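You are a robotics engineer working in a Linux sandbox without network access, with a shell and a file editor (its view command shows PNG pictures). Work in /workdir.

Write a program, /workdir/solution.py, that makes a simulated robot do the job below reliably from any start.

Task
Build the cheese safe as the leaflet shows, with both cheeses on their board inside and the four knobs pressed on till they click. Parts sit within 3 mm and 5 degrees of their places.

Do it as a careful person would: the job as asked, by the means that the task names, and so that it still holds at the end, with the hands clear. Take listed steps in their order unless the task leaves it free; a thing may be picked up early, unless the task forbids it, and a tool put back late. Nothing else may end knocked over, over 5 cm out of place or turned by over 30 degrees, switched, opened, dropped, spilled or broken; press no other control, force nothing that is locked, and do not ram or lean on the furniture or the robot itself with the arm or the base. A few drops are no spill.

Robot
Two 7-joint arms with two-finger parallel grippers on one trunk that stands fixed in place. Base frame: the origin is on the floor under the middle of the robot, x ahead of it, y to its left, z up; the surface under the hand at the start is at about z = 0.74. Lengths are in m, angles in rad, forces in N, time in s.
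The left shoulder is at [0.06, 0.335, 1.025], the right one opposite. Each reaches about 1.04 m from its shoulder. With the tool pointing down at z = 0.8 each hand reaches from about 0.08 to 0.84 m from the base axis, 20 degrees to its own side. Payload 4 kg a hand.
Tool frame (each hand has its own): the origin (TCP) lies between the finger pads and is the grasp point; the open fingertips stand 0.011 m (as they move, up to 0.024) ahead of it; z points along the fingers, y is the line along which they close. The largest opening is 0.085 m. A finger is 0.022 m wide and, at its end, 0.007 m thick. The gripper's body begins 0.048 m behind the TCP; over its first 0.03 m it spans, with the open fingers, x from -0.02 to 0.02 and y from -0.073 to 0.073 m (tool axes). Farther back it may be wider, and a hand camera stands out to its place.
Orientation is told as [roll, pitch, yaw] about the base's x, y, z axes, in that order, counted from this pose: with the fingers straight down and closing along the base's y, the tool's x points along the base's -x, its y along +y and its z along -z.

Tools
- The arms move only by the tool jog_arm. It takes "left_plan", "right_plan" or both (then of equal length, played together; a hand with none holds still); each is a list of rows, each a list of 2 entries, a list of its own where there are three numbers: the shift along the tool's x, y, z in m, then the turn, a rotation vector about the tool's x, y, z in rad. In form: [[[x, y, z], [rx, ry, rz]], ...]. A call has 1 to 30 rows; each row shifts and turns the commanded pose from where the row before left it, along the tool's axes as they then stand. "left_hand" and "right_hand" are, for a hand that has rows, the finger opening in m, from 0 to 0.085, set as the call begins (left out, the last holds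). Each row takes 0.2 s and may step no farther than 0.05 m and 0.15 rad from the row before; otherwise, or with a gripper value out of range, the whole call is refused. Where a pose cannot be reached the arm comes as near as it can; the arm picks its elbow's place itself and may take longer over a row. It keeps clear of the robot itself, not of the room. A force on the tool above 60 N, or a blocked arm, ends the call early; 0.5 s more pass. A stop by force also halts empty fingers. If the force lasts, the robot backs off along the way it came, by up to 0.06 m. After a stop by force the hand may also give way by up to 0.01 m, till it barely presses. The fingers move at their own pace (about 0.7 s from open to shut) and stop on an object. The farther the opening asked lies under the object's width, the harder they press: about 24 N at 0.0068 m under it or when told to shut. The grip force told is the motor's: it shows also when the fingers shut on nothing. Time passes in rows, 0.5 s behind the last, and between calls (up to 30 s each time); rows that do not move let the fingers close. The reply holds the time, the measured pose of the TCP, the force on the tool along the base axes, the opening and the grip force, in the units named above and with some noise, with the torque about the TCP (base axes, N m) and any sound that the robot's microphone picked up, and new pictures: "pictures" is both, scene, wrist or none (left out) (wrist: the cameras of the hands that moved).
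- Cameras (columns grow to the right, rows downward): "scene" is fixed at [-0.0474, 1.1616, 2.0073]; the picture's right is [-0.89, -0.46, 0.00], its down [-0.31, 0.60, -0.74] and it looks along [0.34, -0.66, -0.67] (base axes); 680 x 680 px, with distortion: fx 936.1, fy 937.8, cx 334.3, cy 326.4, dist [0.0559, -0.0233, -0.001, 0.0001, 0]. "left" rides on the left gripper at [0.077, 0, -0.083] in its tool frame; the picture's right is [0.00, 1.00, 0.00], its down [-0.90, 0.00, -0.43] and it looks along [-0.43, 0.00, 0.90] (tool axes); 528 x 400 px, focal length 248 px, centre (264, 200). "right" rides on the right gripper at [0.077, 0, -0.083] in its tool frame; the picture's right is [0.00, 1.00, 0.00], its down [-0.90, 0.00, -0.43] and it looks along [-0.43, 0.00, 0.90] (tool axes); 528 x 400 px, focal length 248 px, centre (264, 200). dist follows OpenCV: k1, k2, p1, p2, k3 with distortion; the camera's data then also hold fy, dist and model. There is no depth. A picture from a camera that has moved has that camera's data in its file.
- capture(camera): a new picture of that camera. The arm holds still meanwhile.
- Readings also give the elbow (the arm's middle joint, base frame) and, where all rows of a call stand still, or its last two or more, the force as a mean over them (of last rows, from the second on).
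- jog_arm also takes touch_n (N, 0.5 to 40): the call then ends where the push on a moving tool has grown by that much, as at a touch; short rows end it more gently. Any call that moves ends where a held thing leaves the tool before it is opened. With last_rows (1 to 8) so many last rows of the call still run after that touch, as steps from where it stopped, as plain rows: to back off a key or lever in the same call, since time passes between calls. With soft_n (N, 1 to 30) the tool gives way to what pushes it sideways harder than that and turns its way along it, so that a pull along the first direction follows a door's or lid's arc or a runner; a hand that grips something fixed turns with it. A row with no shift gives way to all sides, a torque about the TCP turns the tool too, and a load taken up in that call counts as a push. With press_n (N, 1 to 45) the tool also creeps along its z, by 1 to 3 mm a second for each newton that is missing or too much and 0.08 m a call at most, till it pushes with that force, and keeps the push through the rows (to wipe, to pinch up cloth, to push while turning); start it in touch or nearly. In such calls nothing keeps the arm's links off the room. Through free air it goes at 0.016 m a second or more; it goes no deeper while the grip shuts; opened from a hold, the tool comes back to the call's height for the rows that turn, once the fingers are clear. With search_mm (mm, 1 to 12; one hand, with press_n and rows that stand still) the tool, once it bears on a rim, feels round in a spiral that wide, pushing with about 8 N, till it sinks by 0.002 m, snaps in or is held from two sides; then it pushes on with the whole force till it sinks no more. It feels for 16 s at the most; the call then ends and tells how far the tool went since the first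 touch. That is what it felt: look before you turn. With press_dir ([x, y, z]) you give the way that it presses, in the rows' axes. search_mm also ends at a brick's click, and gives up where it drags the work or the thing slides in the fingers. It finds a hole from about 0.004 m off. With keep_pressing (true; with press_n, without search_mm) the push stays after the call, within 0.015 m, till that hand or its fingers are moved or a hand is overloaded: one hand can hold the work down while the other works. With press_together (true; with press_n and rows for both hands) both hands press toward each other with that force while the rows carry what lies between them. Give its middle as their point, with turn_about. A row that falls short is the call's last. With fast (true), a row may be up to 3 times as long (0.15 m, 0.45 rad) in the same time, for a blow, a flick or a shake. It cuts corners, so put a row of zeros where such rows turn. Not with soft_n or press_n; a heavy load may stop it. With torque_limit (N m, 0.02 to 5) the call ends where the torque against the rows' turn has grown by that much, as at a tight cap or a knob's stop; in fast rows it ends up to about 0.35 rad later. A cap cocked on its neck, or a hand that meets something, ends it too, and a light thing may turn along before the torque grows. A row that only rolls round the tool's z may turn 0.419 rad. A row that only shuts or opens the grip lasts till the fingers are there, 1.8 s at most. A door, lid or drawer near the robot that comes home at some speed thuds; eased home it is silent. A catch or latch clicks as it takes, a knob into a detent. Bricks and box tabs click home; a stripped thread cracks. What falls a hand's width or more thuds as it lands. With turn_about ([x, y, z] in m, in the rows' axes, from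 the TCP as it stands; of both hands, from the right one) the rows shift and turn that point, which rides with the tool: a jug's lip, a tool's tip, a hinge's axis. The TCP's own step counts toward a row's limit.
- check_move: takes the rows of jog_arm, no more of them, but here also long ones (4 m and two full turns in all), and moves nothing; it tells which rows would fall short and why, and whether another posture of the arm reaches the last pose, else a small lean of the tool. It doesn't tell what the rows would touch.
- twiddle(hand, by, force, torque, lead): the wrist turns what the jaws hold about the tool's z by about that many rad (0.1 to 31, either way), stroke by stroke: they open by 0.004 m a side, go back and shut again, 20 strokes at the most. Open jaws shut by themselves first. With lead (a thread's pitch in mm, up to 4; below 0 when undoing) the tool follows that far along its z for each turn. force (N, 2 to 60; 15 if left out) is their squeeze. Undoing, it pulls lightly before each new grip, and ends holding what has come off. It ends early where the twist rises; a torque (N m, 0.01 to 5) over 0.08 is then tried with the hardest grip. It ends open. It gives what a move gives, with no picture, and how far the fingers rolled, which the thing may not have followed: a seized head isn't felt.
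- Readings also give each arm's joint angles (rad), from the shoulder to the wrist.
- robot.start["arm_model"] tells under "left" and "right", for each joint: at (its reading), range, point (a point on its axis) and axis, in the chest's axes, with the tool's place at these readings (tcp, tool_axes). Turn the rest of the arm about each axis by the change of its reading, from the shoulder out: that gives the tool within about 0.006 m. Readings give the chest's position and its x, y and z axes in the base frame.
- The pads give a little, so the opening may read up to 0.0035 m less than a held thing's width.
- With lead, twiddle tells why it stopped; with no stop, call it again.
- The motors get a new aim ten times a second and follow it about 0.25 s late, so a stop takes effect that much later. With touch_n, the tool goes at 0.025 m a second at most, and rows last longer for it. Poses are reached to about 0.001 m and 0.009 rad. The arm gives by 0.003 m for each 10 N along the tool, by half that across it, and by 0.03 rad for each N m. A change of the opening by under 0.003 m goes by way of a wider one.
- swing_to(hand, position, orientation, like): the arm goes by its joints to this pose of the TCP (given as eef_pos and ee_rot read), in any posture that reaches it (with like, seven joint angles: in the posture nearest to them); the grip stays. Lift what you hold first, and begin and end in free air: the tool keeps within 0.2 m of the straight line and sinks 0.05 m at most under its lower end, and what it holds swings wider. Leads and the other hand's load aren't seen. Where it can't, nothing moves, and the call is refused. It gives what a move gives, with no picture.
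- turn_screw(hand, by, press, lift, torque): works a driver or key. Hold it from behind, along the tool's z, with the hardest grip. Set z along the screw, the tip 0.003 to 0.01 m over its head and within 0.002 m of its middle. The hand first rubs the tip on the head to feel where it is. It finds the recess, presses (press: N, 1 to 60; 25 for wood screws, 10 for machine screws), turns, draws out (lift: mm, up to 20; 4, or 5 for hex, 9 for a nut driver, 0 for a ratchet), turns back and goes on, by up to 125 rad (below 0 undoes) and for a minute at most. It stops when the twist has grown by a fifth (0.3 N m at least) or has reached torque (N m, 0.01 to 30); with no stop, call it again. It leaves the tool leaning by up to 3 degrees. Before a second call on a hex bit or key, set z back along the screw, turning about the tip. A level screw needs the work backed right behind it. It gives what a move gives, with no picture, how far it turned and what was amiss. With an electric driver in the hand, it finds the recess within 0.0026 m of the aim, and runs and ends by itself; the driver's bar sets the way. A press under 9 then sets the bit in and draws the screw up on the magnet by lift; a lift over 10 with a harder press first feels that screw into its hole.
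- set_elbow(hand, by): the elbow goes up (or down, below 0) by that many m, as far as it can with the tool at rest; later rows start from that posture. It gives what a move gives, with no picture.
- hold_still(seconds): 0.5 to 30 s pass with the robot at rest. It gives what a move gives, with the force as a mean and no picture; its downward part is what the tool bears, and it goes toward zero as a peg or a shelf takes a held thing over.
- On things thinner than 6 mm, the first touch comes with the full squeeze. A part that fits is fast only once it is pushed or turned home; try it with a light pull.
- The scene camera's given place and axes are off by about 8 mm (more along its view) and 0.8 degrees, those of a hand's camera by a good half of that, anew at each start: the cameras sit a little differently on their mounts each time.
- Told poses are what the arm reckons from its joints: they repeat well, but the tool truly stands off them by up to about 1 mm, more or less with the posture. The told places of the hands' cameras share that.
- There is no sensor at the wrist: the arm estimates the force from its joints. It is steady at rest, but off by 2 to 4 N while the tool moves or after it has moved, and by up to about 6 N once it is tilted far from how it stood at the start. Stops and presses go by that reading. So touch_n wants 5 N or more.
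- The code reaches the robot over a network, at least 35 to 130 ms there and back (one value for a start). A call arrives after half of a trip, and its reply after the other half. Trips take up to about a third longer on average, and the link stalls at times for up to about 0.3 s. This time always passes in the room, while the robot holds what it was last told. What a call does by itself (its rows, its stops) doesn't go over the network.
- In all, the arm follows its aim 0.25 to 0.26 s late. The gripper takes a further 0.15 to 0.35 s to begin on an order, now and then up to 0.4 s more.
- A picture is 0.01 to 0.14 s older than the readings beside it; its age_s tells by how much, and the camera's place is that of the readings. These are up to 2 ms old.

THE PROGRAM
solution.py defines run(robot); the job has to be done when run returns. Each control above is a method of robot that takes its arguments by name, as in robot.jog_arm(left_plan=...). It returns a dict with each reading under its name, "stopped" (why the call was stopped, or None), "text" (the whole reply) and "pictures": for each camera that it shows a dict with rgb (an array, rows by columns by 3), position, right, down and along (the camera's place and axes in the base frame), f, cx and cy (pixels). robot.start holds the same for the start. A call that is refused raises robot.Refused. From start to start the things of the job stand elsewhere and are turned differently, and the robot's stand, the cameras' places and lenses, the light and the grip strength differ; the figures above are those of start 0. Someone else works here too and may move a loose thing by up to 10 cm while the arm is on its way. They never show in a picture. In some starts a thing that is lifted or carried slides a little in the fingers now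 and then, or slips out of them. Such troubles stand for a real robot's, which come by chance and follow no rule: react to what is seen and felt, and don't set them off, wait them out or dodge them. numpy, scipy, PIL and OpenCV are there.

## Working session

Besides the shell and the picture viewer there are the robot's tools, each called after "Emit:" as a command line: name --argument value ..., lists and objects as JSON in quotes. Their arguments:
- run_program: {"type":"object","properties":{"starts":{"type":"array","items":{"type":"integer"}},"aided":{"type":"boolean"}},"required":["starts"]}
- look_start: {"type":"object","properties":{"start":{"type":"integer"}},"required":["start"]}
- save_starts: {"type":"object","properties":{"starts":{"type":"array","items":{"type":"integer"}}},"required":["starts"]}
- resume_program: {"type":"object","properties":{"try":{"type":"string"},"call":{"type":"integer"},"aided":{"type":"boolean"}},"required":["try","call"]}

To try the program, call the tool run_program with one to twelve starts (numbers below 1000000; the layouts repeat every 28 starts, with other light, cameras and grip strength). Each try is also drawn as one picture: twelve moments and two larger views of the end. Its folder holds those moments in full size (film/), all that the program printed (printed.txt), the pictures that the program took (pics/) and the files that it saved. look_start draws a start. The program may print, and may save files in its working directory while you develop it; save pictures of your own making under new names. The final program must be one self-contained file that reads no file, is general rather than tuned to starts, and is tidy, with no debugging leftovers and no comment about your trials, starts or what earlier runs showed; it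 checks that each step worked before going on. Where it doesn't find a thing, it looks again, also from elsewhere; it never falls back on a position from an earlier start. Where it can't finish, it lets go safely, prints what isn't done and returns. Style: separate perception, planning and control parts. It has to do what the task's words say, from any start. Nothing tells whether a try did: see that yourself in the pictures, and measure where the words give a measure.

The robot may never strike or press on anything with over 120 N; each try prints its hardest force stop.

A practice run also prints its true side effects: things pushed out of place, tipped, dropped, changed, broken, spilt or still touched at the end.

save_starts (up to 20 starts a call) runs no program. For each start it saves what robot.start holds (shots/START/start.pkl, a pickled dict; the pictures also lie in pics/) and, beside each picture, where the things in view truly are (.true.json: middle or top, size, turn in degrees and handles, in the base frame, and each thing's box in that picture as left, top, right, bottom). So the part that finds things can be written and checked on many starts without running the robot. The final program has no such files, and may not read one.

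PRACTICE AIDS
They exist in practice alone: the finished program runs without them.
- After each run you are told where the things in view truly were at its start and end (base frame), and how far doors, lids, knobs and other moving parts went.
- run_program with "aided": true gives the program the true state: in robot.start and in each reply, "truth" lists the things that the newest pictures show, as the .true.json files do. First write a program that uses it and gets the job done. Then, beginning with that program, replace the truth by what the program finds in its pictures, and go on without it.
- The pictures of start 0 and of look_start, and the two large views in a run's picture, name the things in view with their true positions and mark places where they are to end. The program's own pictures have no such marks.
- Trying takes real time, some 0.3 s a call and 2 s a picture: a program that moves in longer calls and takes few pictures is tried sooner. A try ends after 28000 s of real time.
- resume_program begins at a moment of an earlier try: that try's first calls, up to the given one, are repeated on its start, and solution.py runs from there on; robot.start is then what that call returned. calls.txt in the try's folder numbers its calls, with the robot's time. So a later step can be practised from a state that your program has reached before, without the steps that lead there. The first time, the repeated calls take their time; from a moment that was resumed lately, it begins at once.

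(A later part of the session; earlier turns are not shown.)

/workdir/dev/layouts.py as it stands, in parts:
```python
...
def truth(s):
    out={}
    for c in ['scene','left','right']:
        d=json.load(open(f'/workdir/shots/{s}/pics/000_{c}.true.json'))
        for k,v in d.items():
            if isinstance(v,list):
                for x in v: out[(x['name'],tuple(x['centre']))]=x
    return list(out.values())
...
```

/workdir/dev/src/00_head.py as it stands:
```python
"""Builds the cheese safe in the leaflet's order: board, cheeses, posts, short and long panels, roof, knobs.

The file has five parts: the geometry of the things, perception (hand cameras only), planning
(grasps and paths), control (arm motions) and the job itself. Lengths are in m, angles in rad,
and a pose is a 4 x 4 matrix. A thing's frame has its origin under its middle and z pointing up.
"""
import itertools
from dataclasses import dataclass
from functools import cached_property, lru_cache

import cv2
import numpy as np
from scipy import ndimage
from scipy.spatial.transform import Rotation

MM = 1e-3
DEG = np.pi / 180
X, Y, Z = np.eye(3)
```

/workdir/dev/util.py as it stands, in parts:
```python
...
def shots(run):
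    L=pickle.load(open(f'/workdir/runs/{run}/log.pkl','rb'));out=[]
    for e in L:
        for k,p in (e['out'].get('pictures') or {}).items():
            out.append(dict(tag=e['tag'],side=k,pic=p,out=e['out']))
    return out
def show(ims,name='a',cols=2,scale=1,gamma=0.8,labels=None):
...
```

```bash
cd /workdir; cat dev/exp/base.py; cat dev/fitdev.py; cat dev/util.py; cat dev/layouts.py
```

```text
import numpy as np, cv2, pickle, time
from scipy.spatial.transform import Rotation as Rot
R0=np.diag([-1.,1,-1])
def rv2m(v): return Rot.from_rotvec(v).as_matrix()
def m2rv(R): return Rot.from_matrix(R).as_rotvec()
def rot(rpy): return Rot.from_euler('xyz',rpy).as_matrix()@R0
def ori(yaw,lean=(0,0)):
    """yaw in deg; lean: horizontal rotation vector in deg"""
    return rv2m(np.radians([lean[0],lean[1],0]))@rv2m([0,0,np.radians(yaw)])@R0
def oy(yaw,pitch=0,roll=0):
    return rv2m([0,0,np.radians(yaw)])@rv2m([0,np.radians(pitch),0])@rv2m([np.radians(roll),0,0])@R0
class Kin:
    def __init__(s,m,chest):
        s.at=np.array(m['at']);s.pt=np.array(m['point'])+chest;s.ax=np.array(m['axis']);s.ax/=np.linalg.norm(s.ax,axis=1)[:,None]
        s.tcp=np.array(m['tcp'])+chest;s.R=np.array(m['tool_axes']).T;s.lim=np.array(m['range'])
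    def fk(s,q):
        R=np.eye(3);t=np.zeros(3);A=[];P=[]
        for i in range(7):
            A.append(R@s.ax[i]);P.append(R@s.pt[i]+t)
            Ri=cv2.Rodrigues(s.ax[i]*(q[i]-s.at[i]))[0]
            t=t+R@(s.pt[i]-Ri@s.pt[i]);R=R@Ri
        p=R@s.tcp+t;A=np.array(A);P=np.array(P)
        return p,R@s.R,np.vstack([np.cross(A,p-P).T,A.T])
    def ik(s,p,R,q=None):
        best=None
        for q7 in ([-2,0,2] if q is None else [None]):
            x=np.array([0,0.6,0,1.3,0,1.2,q7]) if q is None else np.array(q)
            for it in range(100):
                pp,RR,J=s.fk(x);e=np.r_[p-pp,m2rv(R@RR.T)]
                W=np.diag([1,1,0.1,1,0.5,1,1.])
                d=W@J.T@np.linalg.solve(J@W@J.T+1e-4*np.eye(6),e)
                d*=min(1,0.4/max(abs(d).max(),1e-9))
                x=np.clip(x+d,s.lim[:,0],s.lim[:,1])
                if abs(e).max()<1e-5:break
            c=np.linalg.norm(e)*100+abs(x[2])+abs(x[4])
            if best is None or c<best[0]:best=(c,x,np.linalg.norm(e))
        return best[1],best[2]
LOG=[]
class Arm:
    def __init__(s,robot,side):
        s.r=robot;s.side=side;s.out=robot.start;s.sync()
        if 'arm_model' in robot.start: s.kin=Kin(robot.start['arm_model'][side],np.array(robot.start['chest position']))
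    def meas(s): return np.array(s.out[s.side+'_eef_pos']),rot(s.out[s.side+'_ee_rot'])
    def sync(s): s.p,s.R=s.meas()
    def rep(s,tag=''):
        o=s.out;p,R=s.meas();k=s.side
        print(tag,k[0],'t%.1f'%o['time'],np.round(s.p,4),'err',np.round((p-s.p)*1e3,1),np.round(m2rv(R@s.R.T)*1e3,0),'q',np.round(o[k+'_joint angles'],2),'F',o[k+'_force'],'w',o[k+'_width'],o[k+'_finger_force'],o['stopped'] or '', [l for l in o['text'].split('\n') if ':' not in l or l.split(':')[0] in('sound','sounds')])
        LOG.append(dict(tag=tag,side=k,cmd=(s.p.copy(),s.R.copy()),out=o))
    def swing(s,p,R,tag='swing'):
        q,e=s.kin.ik(np.array(p),R)
        s.out=s.r.swing_to(hand=s.side,position=list(map(float,p)),orientation=list(map(float,Rot.from_matrix(R@R0.T).as_euler('xyz'))),like=list(map(float,q)))
        s.p=np.array(p,float);s.R=R;print('like',np.round(q,2),e);s.rep(tag)
    def go(s,p=None,R=None,tag='',still=2,step=0.045,w=None,pic=False,**kw):
        R=s.R if R is None else R;p=s.p if p is None else np.array(p,float)
        rv=m2rv(s.R.T@R)
        n=int(max(np.ceil(np.linalg.norm(p-s.p)/step),np.ceil(np.linalg.norm(rv)/0.14),1))
        rows=[];Rc=s.R.copy();d=(p-s.p)/n
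        for i in range(n):
            rows.append([list(map(float,Rc.T@d)),list(map(float,rv/n))]);Rc=Rc@rv2m(rv/n)
        rows+=[[[0,0,0],[0,0,0]]]*still
        if w is not None: kw[s.side+'_hand']=w
        if pic: kw['pictures']='wrist'
        s.out=s.r.jog_arm(**{s.side+'_plan':rows},**kw)
        s.p=p;s.R=R;s.rep(tag)
        pm,Rm=s.meas()
        if s.out['stopped'] or np.linalg.norm(pm-p)>0.006 or np.linalg.norm(m2rv(Rm@R.T))>0.03: s.sync()
        return s.out
    def up(s,dz,**kw): return s.go(s.p+[0,0,dz],**kw)
    def cam(s,tag,name=None):
        o=s.r.capture(camera=name or s.side);LOG.append(dict(tag=tag,side=name or s.side,out=o));return o
def save(): pickle.dump(LOG,open('log.pkl','wb'))
import numpy as np,cv2
from scipy.spatial.transform import Rotation as Rot
from scipy.optimize import least_squares
from scipy import ndimage as ndi
from util import *
def rv2m(v): return Rot.from_rotvec(v).as_matrix()
def campose(pic,c):
    R=np.array([pic['right'],pic['down'],pic['along']]).T
    u,_,vt=np.linalg.svd(R);R=u@vt
    return np.array(pic['position'])+R@c[:3],R@rv2m(c[3:6])
def proj(pic,c,P):
    t,R=campose(pic,c);X=(P-t)@R;x=X[:,:2]/X[:,2:]
    r2=(x**2).sum(1)[:,None]
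    return x*(1+c[7]*r2)*pic['f']*(1+c[6])+[pic['cx']-0.5,pic['cy']-0.5],X[:,2]
def seg(a,b,n):
    s=(np.arange(n)+0.5)/n*0.9+0.05;a=np.array(a,float);b=np.array(b,float)
    return np.hstack([a+s[:,None]*(b-a),np.tile((b-a)/np.linalg.norm(b-a),(n,1))])
def rect(cx,cy,w,h,z,n):
    c=[(cx-w/2,cy-h/2,z),(cx+w/2,cy-h/2,z),(cx+w/2,cy+h/2,z),(cx-w/2,cy+h/2,z)]
    return np.vstack([seg(c[i],c[(i+1)%4],n) for i in range(4)])
def circ(cx,cy,r,z,n):
    a=np.arange(n)*2*np.pi/n
    return np.c_[cx+r*np.cos(a),cy+r*np.sin(a),z+0*a,-np.sin(a),np.cos(a),0*a]
def place(E,x,y,yaw):
    R=rv2m([0,0,yaw]);return np.c_[E[:,:3]@R.T+[x,y,0],E[:,3:]@R.T]
def measure(pic,c,E,k,mask=None):
    uv,z=proj(pic,c,E[:,:3]);uv2,_=proj(pic,c,E[:,:3]+1e-4*E[:,3:]);t=uv2-uv;t/=np.linalg.norm(t,axis=1)[:,None];n=np.c_[-t[:,1],t[:,0]]
    im=pic['rgb'].astype(np.float32)
    s=np.arange(-k-1,k+1.01,0.5)
    pr=0
    for a in (-1,0,1):
        q=uv[:,None]+s[None,:,None]*n[:,None]+a*t[:,None]
        pr=pr+cv2.remap(im,q[...,0].astype(np.float32),q[...,1].astype(np.float32),cv2.INTER_CUBIC,borderMode=cv2.BORDER_REPLICATE)/3
    g=np.linalg.norm(ndi.gaussian_filter1d(pr,1.4,axis=1,order=1),axis=2)*2
    w=g*np.exp(-0.5*(s/(k*0.8))**2);w[:,:1]=0;w[:,-1:]=0
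    pk=np.zeros_like(g,bool);pk[:,1:-1]=(g[:,1:-1]>=g[:,:-2])&(g[:,1:-1]>g[:,2:])
    i=np.clip((w*pk).argmax(1),1,len(s)-2);r=np.arange(len(i))
    a,b,d=g[r,i-1],g[r,i],g[r,i+1];off=s[i]+0.5*np.clip(0.5*(a-d)/(a-2*b+d-1e-9),-1,1)
    ok=pk[r,i]&(b>6)&(z>0.02)&(uv[:,0]>3)&(uv[:,0]<524)&(uv[:,1]>3)&(uv[:,1]<396)
    if mask is not None:
        ok&=~mask[np.clip(uv[:,1].astype(int),0,399),np.clip(uv[:,0].astype(int),0,527)]
    return uv+off[:,None]*n,n,ok
def handmask():
    m=np.zeros((400,528),np.uint8)
    p=np.array([(0,305),(85,300),(100,290),(140,232),(186,232),(186,300),(165,350),(165,362),(264,362),(264,400),(0,400)])
    cv2.fillPoly(m,[p],1);m|=m[:,::-1];return m>0
def fit(views,model,x0,free,c0,cfree,ks=(10,6,4,2.5,2),verbose=True,mask=None):
    x=dict(x0);c=np.array(c0,float);mask=handmask() if mask is None else mask
    for k in ks:
        M=[measure(v,c,model(x,campose(v,c)[0]),k,mask) for v in views]
        def unpack(p):
            xx=dict(x);cc=c.copy()
            for i,f in enumerate(free): xx[f]=p[i]
            cc[cfree]=p[len(free):];return xx,cc
        def res(p,split=False):
            xx,cc=unpack(p);o=[]
            for v,(m,n,ok) in zip(views,M):
                E=model(xx,campose(v,c)[0]);o.append(((proj(v,cc,E[:,:3])[0]-m)*n).sum(1)[ok])
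            return o if split else np.concatenate(o)
        r=least_squares(res,np.r_[[x[f] for f in free],c[cfree]],loss='cauchy',f_scale=k/5,x_scale=1e-3)
        rs=res(r.x,True);x,c=unpack(r.x)
    if verbose:
        print({f:round(x[f]*1e3,2) for f in free},'cam',np.round(c*1e3,2));print('med',[(len(a),round(float(np.median(abs(a))),2)) if len(a) else None for a in rs])
    return x,c
def overlay(pic,c,E,scale=3,crop=None):
    im=cv2.resize(pic['rgb'],None,fx=scale,fy=scale,interpolation=cv2.INTER_CUBIC)
    uv,z=proj(pic,c,E[:,:3])
    for u in uv[z>0]: cv2.circle(im,tuple(np.round(((u+0.5)*scale-0.5)*16).astype(int).tolist()),10,(0,255,255),-1,cv2.LINE_AA,4)
    if crop: im=im[crop[1]*scale:crop[3]*scale,crop[0]*scale:crop[2]*scale]
    return im
def rectify(pic,c,x0,y0,yaw,z,w,h,res):
    u,v=np.meshgrid(np.arange(-w/2,w/2,res)+res/2,-(np.arange(-h/2,h/2,res)+res/2))
    P=np.c_[u.ravel(),v.ravel(),0*u.ravel()+z]@rv2m([0,0,yaw]).T+[x0,y0,0]
    uv,_=proj(pic,c,P);uv=uv.reshape(*u.shape,2).astype(np.float32)
    return cv2.remap(pic['rgb'],uv[...,0],uv[...,1],cv2.INTER_CUBIC)
import pickle,numpy as np,cv2
def shots(run):
    L=pickle.load(open(f'/workdir/runs/{run}/log.pkl','rb'));out=[]
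    for e in L:
        for k,p in (e['out'].get('pictures') or {}).items():
            out.append(dict(tag=e['tag'],side=k,pic=p,out=e['out']))
    return out
def show(ims,name='a',cols=2,scale=1,gamma=0.8,labels=None):
    o=[]
    for i,im in enumerate(ims):
        im=(255*(im/255.)**gamma).astype(np.uint8)
        im=cv2.resize(np.ascontiguousarray(im[...,::-1]),None,fx=scale,fy=scale,interpolation=cv2.INTER_CUBIC)
        cv2.putText(im,str(labels[i] if labels is not None else i),(4,18),0,0.6,(0,0,255),2);o.append(im)
    H=max(x.shape[0] for x in o);W=max(x.shape[1] for x in o)
    o=[cv2.copyMakeBorder(x,0,H-x.shape[0],0,W-x.shape[1],0) for x in o]
    while len(o)%cols:o.append(o[0]*0)
    cv2.imwrite(f'/workdir/dev/{name}.png',np.vstack([np.hstack(o[i:i+cols]) for i in range(0,len(o),cols)]))
import json,pickle,numpy as np,cv2
def truth(s):
    out={}
    for c in ['scene','left','right']:
        d=json.load(open(f'/workdir/shots/{s}/pics/000_{c}.true.json'))
        for k,v in d.items():
            if isinstance(v,list):
                for x in v: out[(x['name'],tuple(x['centre']))]=x
    return list(out.values())
if __name__=='__main__':
    for s in range(28):
        T=truth(s)
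        st=pickle.load(open(f'shots/{s}/start.pkl','rb'))
        print('start',s,'L',st['left_eef_pos'],'R',st['right_eef_pos'],'chest',st['chest position'], 'cam',st['pictures']['scene']['position'])
        names=sorted(set(t['name'] for t in T))
        for n in names:
            print('   ',n,[ (t['centre'][0],t['centre'][1],t['yaw']) for t in T if t['name']==n], set(tuple(t['size']) for t in T if t['name']==n), set(tuple(t['foot_top_z']) for t in T if t['name']==n))
```

View /workdir/start0/pics/000_scene.png

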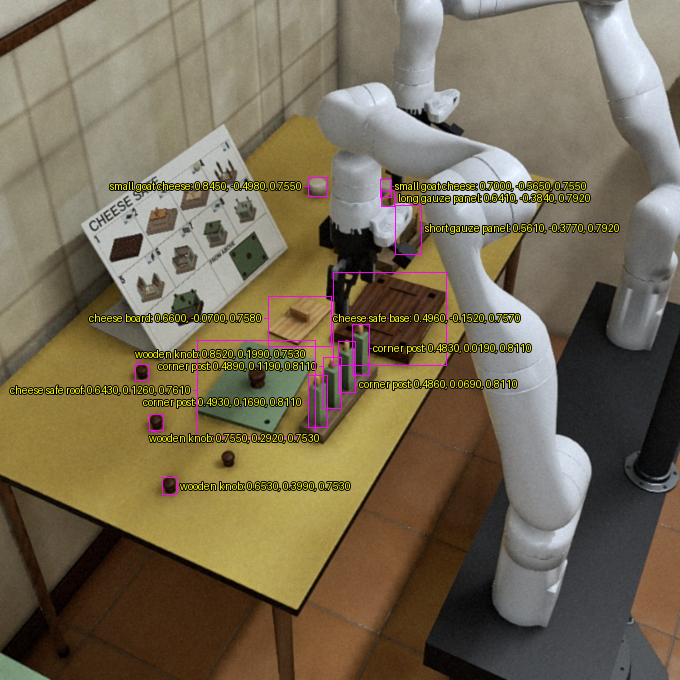

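View /workdir/dev/layouts.png

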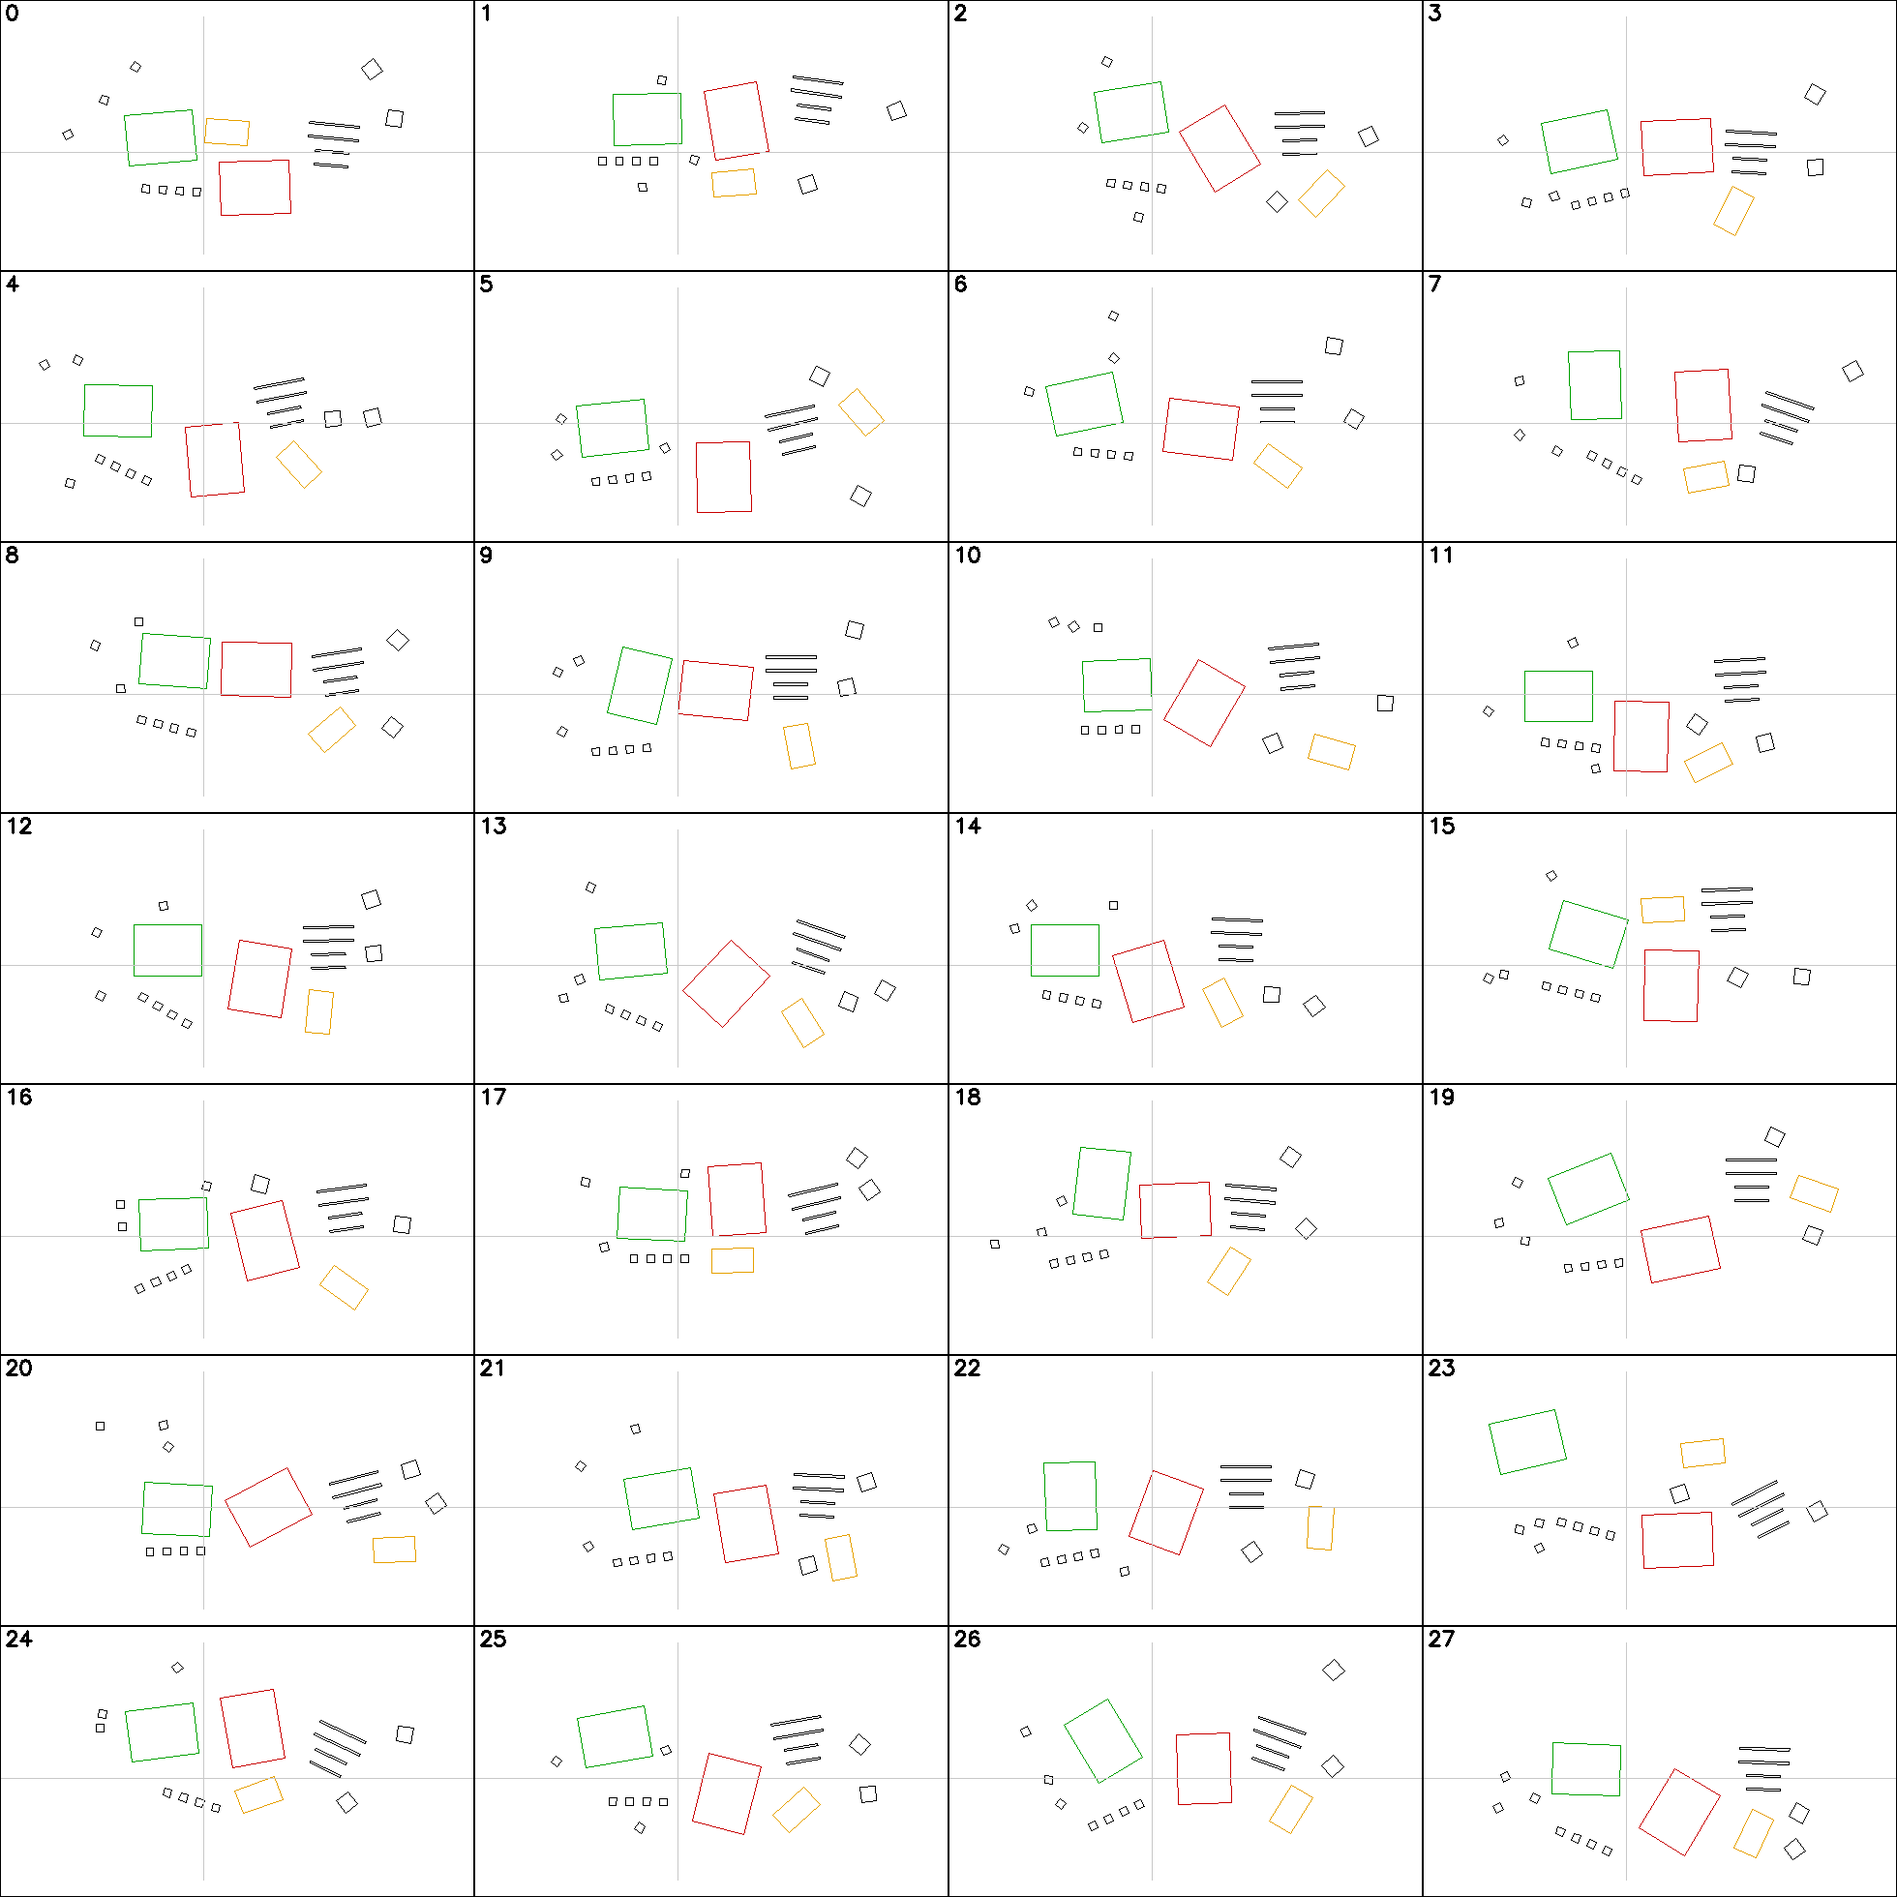

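```bash
cd /workdir; cat dev/m4.py; python3 - <<'E'
import sys; sys.path.insert(0,'dev')
from layouts import *
for t in truth(0): print(t)
import pickle
st=pickle.load(open('shots/0/start.pkl','rb'))
print(st.keys()); print(st['arm_model']); print(st['text'][:2500])
print({k:v for k,v in st['pictures']['left'].items() if k!='rgb'})
E
```

```text
import pickle,sys
from fitdev import *
exec(open('src/00_head.py').read()+open('src/10_geometry.py').read())
K=pickle.load(open('cal0.pkl','rb'));CAL={'left':K['cL'],'right':K['cR']}
S5=shots('005_start0');S7=shots('007_start0')
def fitshape(items,build,x0,free,ks=(5,3,2,2),name='a'):
    """items: (shot, posefn(x)) ; build(x)->Shape"""
    x=dict(x0)
    def E(x,it,keep=None):
        sh=build(x);T=it[1](x);eye=apply(inverse(T),campose(it[0]['pic'],CAL[it[0]['side']])[0])
        e=sh.edges
        vis=~blocked(sh.boxes,e[:,:3],eye,-0.3*MM)
        if sh.profile is not None:
            r,z,out,up=sh.profile.T
            cosine=(r*out+up*(z-eye[2]))/(out*np.hypot(*eye[:2])+1e-12);sp=np.arccos(np.clip(cosine,-1,1))
            ang=np.arctan2(eye[1],eye[0])+np.r_[sp,-sp];r,z,out,up=np.tile(sh.profile,(2,1)).T
            P=np.c_[r*np.cos(ang),r*np.sin(ang),z];D=unit(np.cross(np.c_[out*np.cos(ang),out*np.sin(ang),up],eye-P))
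            rim=lathe_outline(sh.profile,eye)
            v=(np.linalg.norm(P[:,None]-rim[None,:,:3],axis=2).min(1)<1e-7)&~blocked(sh.boxes[:sh.square],P,eye,-0.3*MM)
            e=np.vstack([e,np.c_[P,D]]);vis=np.r_[vis,v]
        return np.c_[apply(T,e[:,:3]),e[:,3:]@T[:3,:3].T],vis
    for k in ks:
        M=[]
        for it in items:
            e,vis=E(x,it);m,n,ok=measure(it[0]['pic'],CAL[it[0]['side']],e,k,None);M.append((m,n,ok&vis))
        def res(p):
            xx=dict(x);xx.update(zip(free,p));o=[]
            for it,(m,n,ok) in zip(items,M):
                o.append(((proj(it[0]['pic'],CAL[it[0]['side']],E(xx,it)[0][:,:3])[0]-m)*n).sum(1)[ok])
            return np.r_[np.concatenate(o),(p-np.array([x0[f] for f in free]))*100]
        r=least_squares(res,[x[f] for f in free],loss='cauchy',f_scale=k/5,x_scale=1e-3,diff_step=None,max_nfev=12);x.update(zip(free,r.x))
    print({f:round(float(x[f])*1e3,2) for f in free},'med',round(float(np.median(abs(r.fun))),2),len(r.fun))
    ims=[]
    for it in items:
        e,vis=E(x,it);uv=proj(it[0]['pic'],CAL[it[0]['side']],e[vis,:3])[0];c=np.clip(uv.mean(0).astype(int),[60,60],[468,340])
        ims.append(overlay(it[0]['pic'],CAL[it[0]['side']],e[vis],3,(c[0]-60,c[1]-60,c[0]+60,c[1]+60)))
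    return x,ims
def cnt(a,b,n): return seg(a,b,n)
def lp(poly,z,n): return np.vstack([seg((*poly[i],z),(*poly[(i+1)%len(poly)],z),n) for i in range(len(poly))])
def pr(poly,a,b,n,m): return np.vstack([lp(poly,a,n),lp(poly,b,n)]+[seg((*c,a),(*c,b),m) for c in poly])
def wl(r,a,b,n): return np.array([(r,z,1,0) for z in np.linspace(a,b,n+2)[1:-1]])
def post(x):
    h=x['w']/2;g=x['g']/2;d=h-x['d'];a=x['ten'];b=x['top']
    poly=[(-h,-h),(h,-h),(h,-g),(d,-g),(d,g),(h,g),(h,h),(g,h),(g,d),(-g,d),(-g,h),(-h,h)]
    ed=[lp(poly,b,3),lp(rectangle(2*h,2*h),a,3)]+[seg((*c,a),(*c,b),12) for c in poly if max(abs(c[0]),abs(c[1]))==h]+[pr(rectangle(x['t'],x['t']),0,a,4,4)]
    prof=np.vstack([wl(x['r'],b,x['H']-x['tip'],8),arc(x['r']-x['tw'],x['H']-x['tip'],x['tw'],x['tip'],0,90)])
    return Shape([(0,span(2*h,2*h,(a,b))),(0,span(x['t'],x['t'],(0,a)))],ed,prof,[(0,span(.007,.007,(b,x['H'])))])
if __name__=='__main__':
    A=[]
    x0=dict(w=.022,g=.0075,d=.006,ten=.016,top=.106,t=.013,r=.004,H=.127,tip=.003,tw=.002,z=.748)
    it=[];fr=['w','g','d','ten','top','r','H','tip','tw']
    for j,(px,py) in enumerate([(.4935,.170),(.490,.120),(.4867,.070),(.4835,.0203)]):
        x0.update({f'x{j}':px,f'y{j}':py,f'a{j}':-94*DEG});fr+=[f'x{j}',f'y{j}',f'a{j}']
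    f=lambda j:(lambda x:upright(x[f'x{j}'],x[f'y{j}'],x['z'],x[f'a{j}']))
    it=[(S5[33],f(1)),(S5[34],f(1)),(S5[34],f(0)),(S5[33],f(2)),(S5[36],f(0)),(S5[35],f(3)),(S7[1],f(3)),(S7[2],f(3))]
    x,ims=fitshape(it,post,x0,fr);A+=[ims[1],ims[6],ims[7]]
    # held post seen from the side
    for i,(p,yaw) in {6:((0.4995,0.0195,0.8995),-94),8:((0.4995,0.02,0.9),86),10:((0.4998,0.0,0.87),86)}.items():
        x1=dict(x);x1.update(px=p[0],py=p[1],pz=p[2],a=yaw*DEG,rx=0.,ry=0.)
        xx,ims=fitshape([(S7[i],lambda x:pose((x['px'],x['py'],x['pz']),turn((x['rx'],x['ry'],0))@turn(x['a']*Z)))],post,x1,['px','pz','ry','ten','top','t','H','g','w','r'])
    A+=ims
    def cheese(x):
        r,h,e,f=x['r'],x['h'],x['e'],x['f']
        return Shape([],[],np.vstack([arc(r-e,f,e,f,-90,0),wl(r,f,h-f,6),arc(r-e,h-f,e,f,0,90)]),[(0,span(2*r,2*r,(0,h)))])
    xx,ims=fitshape([(S5[i],lambda x:upright(x['x'],x['y'],.74)) for i in (23,20,21)],cheese,dict(r=.0225,h=.03,e=.006,f=.006,x=.7005,y=-.565),['r','h','e','f','x','y']);A+=ims[:1]
    def knob(x):
        return Shape([],[],np.vstack([arc(x['s'],0,1e-6,1e-6,-90,0),wl(x['s'],0,.012,6),arc(0,x['c'],x['r'],x['lo'],-45,0),arc(0,x['c'],x['r'],x['h']-x['c'],0,90)]),[(0,span(.023,.023,(0,.026)))])
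    xx,ims=fitshape([(s,lambda x:upright(x['x'],x['y'],.74)) for s in (S7[13],S7[14])]+[(S7[18],lambda x:upright(x['x2'],0.0,x['z2']))],knob,dict(s=.009,c=.018,r=.0115,lo=.008,h=.026,x=.6535,y=.400,x2=.5015,z2=.9225),['s','c','r','lo','h','x','y','x2','z2']);A+=[ims[1],ims[2]]
    def rk(x):
        return Shape([],[],np.vstack([arc(x['s'],.009,1e-6,1e-6,-90,0),arc(x['r']-x['e'],x['c'],x['e'],x['lo'],-45,0),arc(x['r']-x['e'],x['c'],x['e'],x['h']-x['c'],0,90)]),[(0,span(.03,.03,(0,.042)))])
    xx,ims=fitshape([(s,lambda x:upright(.64368,.12741,.7404)) for s in (S5[32],S5[24],S5[27],S5[30],S7[6],S7[4])],rk,dict(s=.012,c=.035,r=.015,lo=.007,h=.042,e=.008),['s','c','r','lo','h','e']);A+=[ims[4]]
    show(A,cols=4,gamma=0.7)
{'name': 'cheese safe base', 'centre': [0.496, -0.152, 0.757], 'size': [0.206, 0.158, 0.034], 'yaw': -88.0, 'tilt': 0, 'foot_top_z': [0.74, 0.774], 'box': [230, 74, 383, 188]}
{'name': 'corner post', 'centre': [0.493, 0.169, 0.811], 'size': [0.022, 0.022, 0.127], 'yaw': -94.0, 'tilt': 0, 'foot_top_z': [0.748, 0.875], 'box': [516, 125, 528, 129]}
{'name': 'corner post', 'centre': [0.489, 0.119, 0.811], 'size': [0.022, 0.022, 0.127], 'yaw': -94.0, 'tilt': 0, 'foot_top_z': [0.748, 0.875], 'box': [482, 123, 528, 151]}
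{'name': 'corner post', 'centre': [0.486, 0.069, 0.811], 'size': [0.022, 0.022, 0.127], 'yaw': -94.0, 'tilt': 0, 'foot_top_z': [0.748, 0.875], 'box': [449, 121, 528, 152]}
{'name': 'corner post', 'centre': [0.483, 0.019, 0.811], 'size': [0.022, 0.022, 0.127], 'yaw': -94.0, 'tilt': 0, 'foot_top_z': [0.748, 0.875], 'box': [411, 119, 482, 149]}
{'name': 'short gauze panel', 'centre': [0.561, -0.377, 0.792], 'size': [0.1, 0.006, 0.088], 'yaw': -95.0, 'tilt': 0, 'foot_top_z': [0.748, 0.836], 'box': [105, 173, 193, 200]}
{'name': 'short gauze panel', 'centre': [0.601, -0.381, 0.792], 'size': [0.1, 0.006, 0.088], 'yaw': -95.0, 'tilt': 0, 'foot_top_z': [0.748, 0.836], 'box': [110, 196, 194, 225]}
{'name': 'long gauze panel', 'centre': [0.641, -0.384, 0.792], 'size': [0.148, 0.006, 0.088], 'yaw': -95.0, 'tilt': 0, 'foot_top_z': [0.748, 0.836], 'box': [98, 219, 208, 249]}
{'name': 'long gauze panel', 'centre': [0.681, -0.388, 0.792], 'size': [0.148, 0.006, 0.088], 'yaw': -95.0, 'tilt': 0, 'foot_top_z': [0.748, 0.836], 'box': [103, 235, 209, 269]}
{'name': 'cheese board', 'centre': [0.66, -0.07, 0.758], 'size': [0.124, 0.072, 0.036], 'yaw': 85.0, 'tilt': 0, 'foot_top_z': [0.74, 0.776], 'box': [304, 202, 379, 243]}
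{'name': 'small goat cheese', 'centre': [0.845, -0.498, 0.755], 'size': [0.045, 0.045, 0.03], 'yaw': 128.0, 'tilt': 0, 'foot_top_z': [0.74, 0.77]}
{'name': 'small goat cheese', 'centre': [0.7, -0.565, 0.755], 'size': [0.045, 0.045, 0.03], 'yaw': 81.0, 'tilt': 0, 'foot_top_z': [0.74, 0.77], 'box': [62, 231, 93, 256]}
{'name': 'cheese safe roof', 'centre': [0.643, 0.126, 0.761], 'size': [0.2, 0.15, 0.042], 'yaw': -85.0, 'tilt': 0, 'foot_top_z': [0.74, 0.782], 'box': [388, 170, 524, 254]}
{'name': 'wooden knob', 'centre': [0.852, 0.199, 0.753], 'size': [0.023, 0.023, 0.026], 'yaw': -37.0, 'tilt': 0, 'foot_top_z': [0.74, 0.766], 'box': [447, 295, 463, 310]}
{'name': 'wooden knob', 'centre': [0.755, 0.292, 0.753], 'size': [0.023, 0.023, 0.026], 'yaw': 162.0, 'tilt': 0, 'foot_top_z': [0.74, 0.766], 'box': [508, 259, 528, 274]}
{'name': 'wooden knob', 'centre': [0.653, 0.399, 0.753], 'size': [0.023, 0.023, 0.026], 'yaw': -153.0, 'tilt': 0, 'foot_top_z': [0.74, 0.766]}
dict_keys(['stopped', 'text', 'time', 'left_eef_pos', 'left_ee_rot', 'left_force', 'left_moment', 'left_width', 'left_finger_force', 'left_joint angles', 'left_elbow', 'right_eef_pos', 'right_ee_rot', 'right_force', 'right_moment', 'right_width', 'right_finger_force', 'right_joint angles', 'right_elbow', 'chest position', 'chest axes', 'pictures', 'arm_model'])
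{'left': {'at': [-0.01326, 0.34645, -0.67474, 1.47515, 0.21729, 1.39714, 2.47069], 'range': [[-3.05433, 3.05433], [-2.19911, 2.19911], [-3.05433, 3.05433], [0.03491, 2.53073], [-3.05433, 3.05433], [-2.04204, 2.04204], [-3.05433, 3.05433]], 'point': [[0.06, 0.33, -0.1284], [0.0599, 0.3354, 0.0], [0.1313, 0.3427, 0.1979], [0.199, 0.3386, 0.3971], [0.3562, 0.2061, 0.3622], [0.4378, 0.1411, 0.3437], [0.4375, 0.1412, 0.1763]], 'axis': [[0.0, 0.0, -1.0], [-0.0132, 0.9999, 0.0], [0.3395, 0.0045, 0.9406], [0.5773, 0.7885, -0.2121], [0.7717, -0.6117, -0.1741], [0.6213, 0.7836, 0.0002], [-0.001, 0.001, -1.0]], 'slides': [False, False, False, False, False, False, False], 'tcp': [0.4374, 0.1413, 0.0342], 'tool_axes': [[-1.0, -0.0006, 0.001], [-0.0006, 1.0, 0.001], [-0.001, 0.001, -1.0]]}, 'right': {'at': [-0.31748, 0.52744, -0.99205, 1.35246, 0.43686, 1.48807, 2.49739], 'range': [[-3.05433, 3.05433], [-2.19911, 2.19911], [-3.05433, 3.05433], [0.03491, 2.53073], [-3.05433, 3.05433], [-2.04204, 2.04204], [-3.05433, 3.05433]], 'point': [[0.06, -0.33, -0.1284], [0.0583, -0.3351, 0.0], [0.1569, -0.3742, 0.1818], [0.2543, -0.4025, 0.3663], [0.4171, -0.2731, 0.3519], [0.5014, -0.2096, 0.3433], [0.5015, -0.2094, 0.1758]], 'axis': [[0.0, 0.0, 1.0], [0.3122, 0.95, 0.0], [-0.4782, 0.1572, -0.8641], [-0.5164, 0.7454, 0.4214], [-0.7971, -0.5983, 0.0816], [-0.6003, 0.7997, -0.0003], [-0.001, -0.0004, 1.0]], 'slides': [False, False, False, False, False, False, False], 'tcp': [0.5016, -0.2093, 0.0338], 'tool_axes': [[-1.0, 0.0003, -0.001], [0.0003, 1.0, 0.0004], [0.001, 0.0004, -1.0]]}}
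time: 0.0
left_eef_pos: [0.4374, 0.1411, 1.0589]
left_ee_rot: [0.002, 0.001, 0.0]
left_force: [0.0, 0.0, 0.0]
left_moment: [0.0, 0.0, 0.0]
left_width: 0.0853
left_finger_force: 0.0
left_joint angles: [-0.014, 0.346, -0.675, 1.475, 0.216, 1.398, 2.471]
left_elbow: [0.1991, 0.3391, 1.4221]
right_eef_pos: [0.5017, -0.2094, 1.0588]
right_ee_rot: [0.0, -0.002, 0.0]
right_force: [0.0, 0.0, 0.0]
right_moment: [0.0, 0.0, 0.0]
right_width: 0.0853
right_finger_force: 0.0
right_joint angles: [-0.318, 0.527, -0.991, 1.353, 0.436, 1.489, 2.498]
right_elbow: [0.254, -0.403, 1.391]
chest position: [0.0, 0.0001, 1.0247]
chest axes: [[1.0, -0.0002, 0.0], [0.0002, 1.0, 0.0], [0.0, 0.0, 1.0]]
{'position': array([0.3617, 0.1407, 1.1419]), 'right': array([1.e-03, 1.e+00, 6.e-04]), 'down': array([ 0.9028, -0.0011,  0.4299]), 'along': array([ 4.299e-01,  1.000e-04, -9.028e-01]), 'f': 247.6, 'cx': 264.0, 'cy': 200.0, 'age_s': 0.034}
```

```bash
cd /workdir; df -h . | tail -1; ls runs/009_start24 runs/009_start24/pics | head -40; head -20 runs/009_start24/calls.txt; python3 - <<'E'
import sys; sys.path.insert(0,'dev')
from util import *
S=shots('009_start24')
import glob
f=sorted(glob.glob('runs/009_start24/pics/*.png'));print(f)
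for s in S[:1]:
    for g in f:
        im=cv2.imread(g)[...,::-1]
        if im.shape==s['pic']['rgb'].shape: print(g,np.abs(im.astype(int)-s['pic']['rgb']).max())
print(S[1]['out']['text'])
S7=shots('007_start0')
print([(i,s['tag'],s['side']) for i,s in enumerate(S7)])
show([S7[i]['pic']['rgb'] for i in (6,8,10,18,19,20)],cols=3,gamma=0.6)
E
```

```text
/dev/vda        252G  1.7G   80G   2% /
runs/009_start24:
calls.txt
film
film.png
log.pkl
pics
printed.txt
solution.py

runs/009_start24/pics:
000_left.json
000_left.png
000_right.json
000_right.png
000_scene.json
000_scene.png
005_right.json
005_right.png
006_right.json
006_right.png
008_right.json
008_right.png
009_right.json
009_right.png
013_right.json
013_right.png
016_right.json
016_right.png
024_right.json
024_right.png
025_right.json
025_right.png
028_right.json
028_right.png
029_right.json
029_right.png
030_right.json
030_right.png
032_right.json
032_right.png
1 7.2 s swing_to
2 14.8 s swing_to
3 18.6 s jog_arm
4 20.1 s jog_arm
5 21.5 s jog_arm
6 23.7 s jog_arm
7 25.2 s jog_arm
8 28.8 s jog_arm
9 30.0 s jog_arm
10 31.5 s jog_arm
11 32.7 s jog_arm
12 34.6 s jog_arm
13 36.6 s jog_arm
14 38.5 s jog_arm
15 40.5 s jog_arm
16 42.5 s jog_arm
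17 43.8 s jog_arm
18 45.6 s jog_arm
19 47.5 s jog_arm
20 49.1 s jog_arm
['runs/009_start24/pics/000_left.png', 'runs/009_start24/pics/000_right.png', 'runs/009_start24/pics/000_scene.png', 'runs/009_start24/pics/005_right.png', 'runs/009_start24/pics/006_right.png', 'runs/009_start24/pics/008_right.png', 'runs/009_start24/pics/009_right.png', 'runs/009_start24/pics/013_right.png', 'runs/009_start24/pics/016_right.png', 'runs/009_start24/pics/024_right.png', 'runs/009_start24/pics/025_right.png', 'runs/009_start24/pics/028_right.png', 'runs/009_start24/pics/029_right.png', 'runs/009_start24/pics/030_right.png', 'runs/009_start24/pics/032_right.png', 'runs/009_start24/pics/039_right.png']
runs/009_start24/pics/000_left.png 255
runs/009_start24/pics/000_right.png 227
runs/009_start24/pics/005_right.png 0
runs/009_start24/pics/006_right.png 241
runs/009_start24/pics/008_right.png 251
runs/009_start24/pics/009_right.png 230
runs/009_start24/pics/013_right.png 230
runs/009_start24/pics/016_right.png 227
runs/009_start24/pics/024_right.png 231
runs/009_start24/pics/025_right.png 232
runs/009_start24/pics/028_right.png 221
runs/009_start24/pics/029_right.png 216
runs/009_start24/pics/030_right.png 255
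runs/009_start24/pics/032_right.png 244
runs/009_start24/pics/039_right.png 241
time: 20.1
left_eef_pos: [0.3999, 0.4496, 1.0503]
left_ee_rot: [0.003, 0.0, -3.14]
left_force: [0.8, 0.0, -1.5]
left_mean force: [0.8, -0.06, -1.57]
left_moment: [0.08, 0.04, 0.0]
left_width: 0.0853
left_finger_force: 0.1
left_joint angles: [-0.335, 0.136, 0.01, 1.698, -0.003, 1.309, 0.346]
left_elbow: [0.1121, 0.3541, 1.442]
right_eef_pos: [0.5513, -0.1636, 0.837]
right_ee_rot: [0.0, -0.004, -1.218]
right_force: [-0.3, -0.6, 1.1]
right_mean force: [-0.24, -0.55, 0.75]
right_moment: [-0.02, 0.06, 0.07]
right_width: 0.0705
right_finger_force: 0.2
right_joint angles: [0.07, 0.761, -0.436, 1.529, 0.375, 0.934, 1.299]
right_elbow: [0.3481, -0.3159, 1.331]
right joints allow a turn about the tool's z of: [5.411, -2.269]
chest position: [-0.0001, -0.0, 1.0248]
chest axes: [[1.0, 0.0, 0.0], [0.0, 1.0, 0.0], [0.0, 0.0, 1.0]]
[(0, 'cheese held', 'right'), (1, 'over post', 'left'), (2, 'at post', 'left'), (3, 'post grip', 'left'), (4, 'post up', 'left'), (5, 'post up', 'left'), (6, 'post side', 'right'), (7, 'post side', 'right'), (8, 'post side', 'right'), (9, 'post side', 'right'), (10, 'post side', 'right'), (11, 'post bottom', 'right'), (12, 'empty rack', 'left'), (13, 'knob', 'left'), (14, 'knob', 'left'), (15, 'knob grip', 'left'), (16, 'knob held', 'left'), (17, 'knob side', 'right'), (18, 'knob side', 'right'), (19, 'knob bottom', 'right'), (20, 'over panel', 'right'), (21, 'at panel', 'right'), (22, 'panel grip', 'right'), (23, 'panel up', 'right'), (24, 'panel up', 'right'), (25, 'panel up', 'right'), (26, 'panel side', 'left'), (27, 'panel edge', 'left')]
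```

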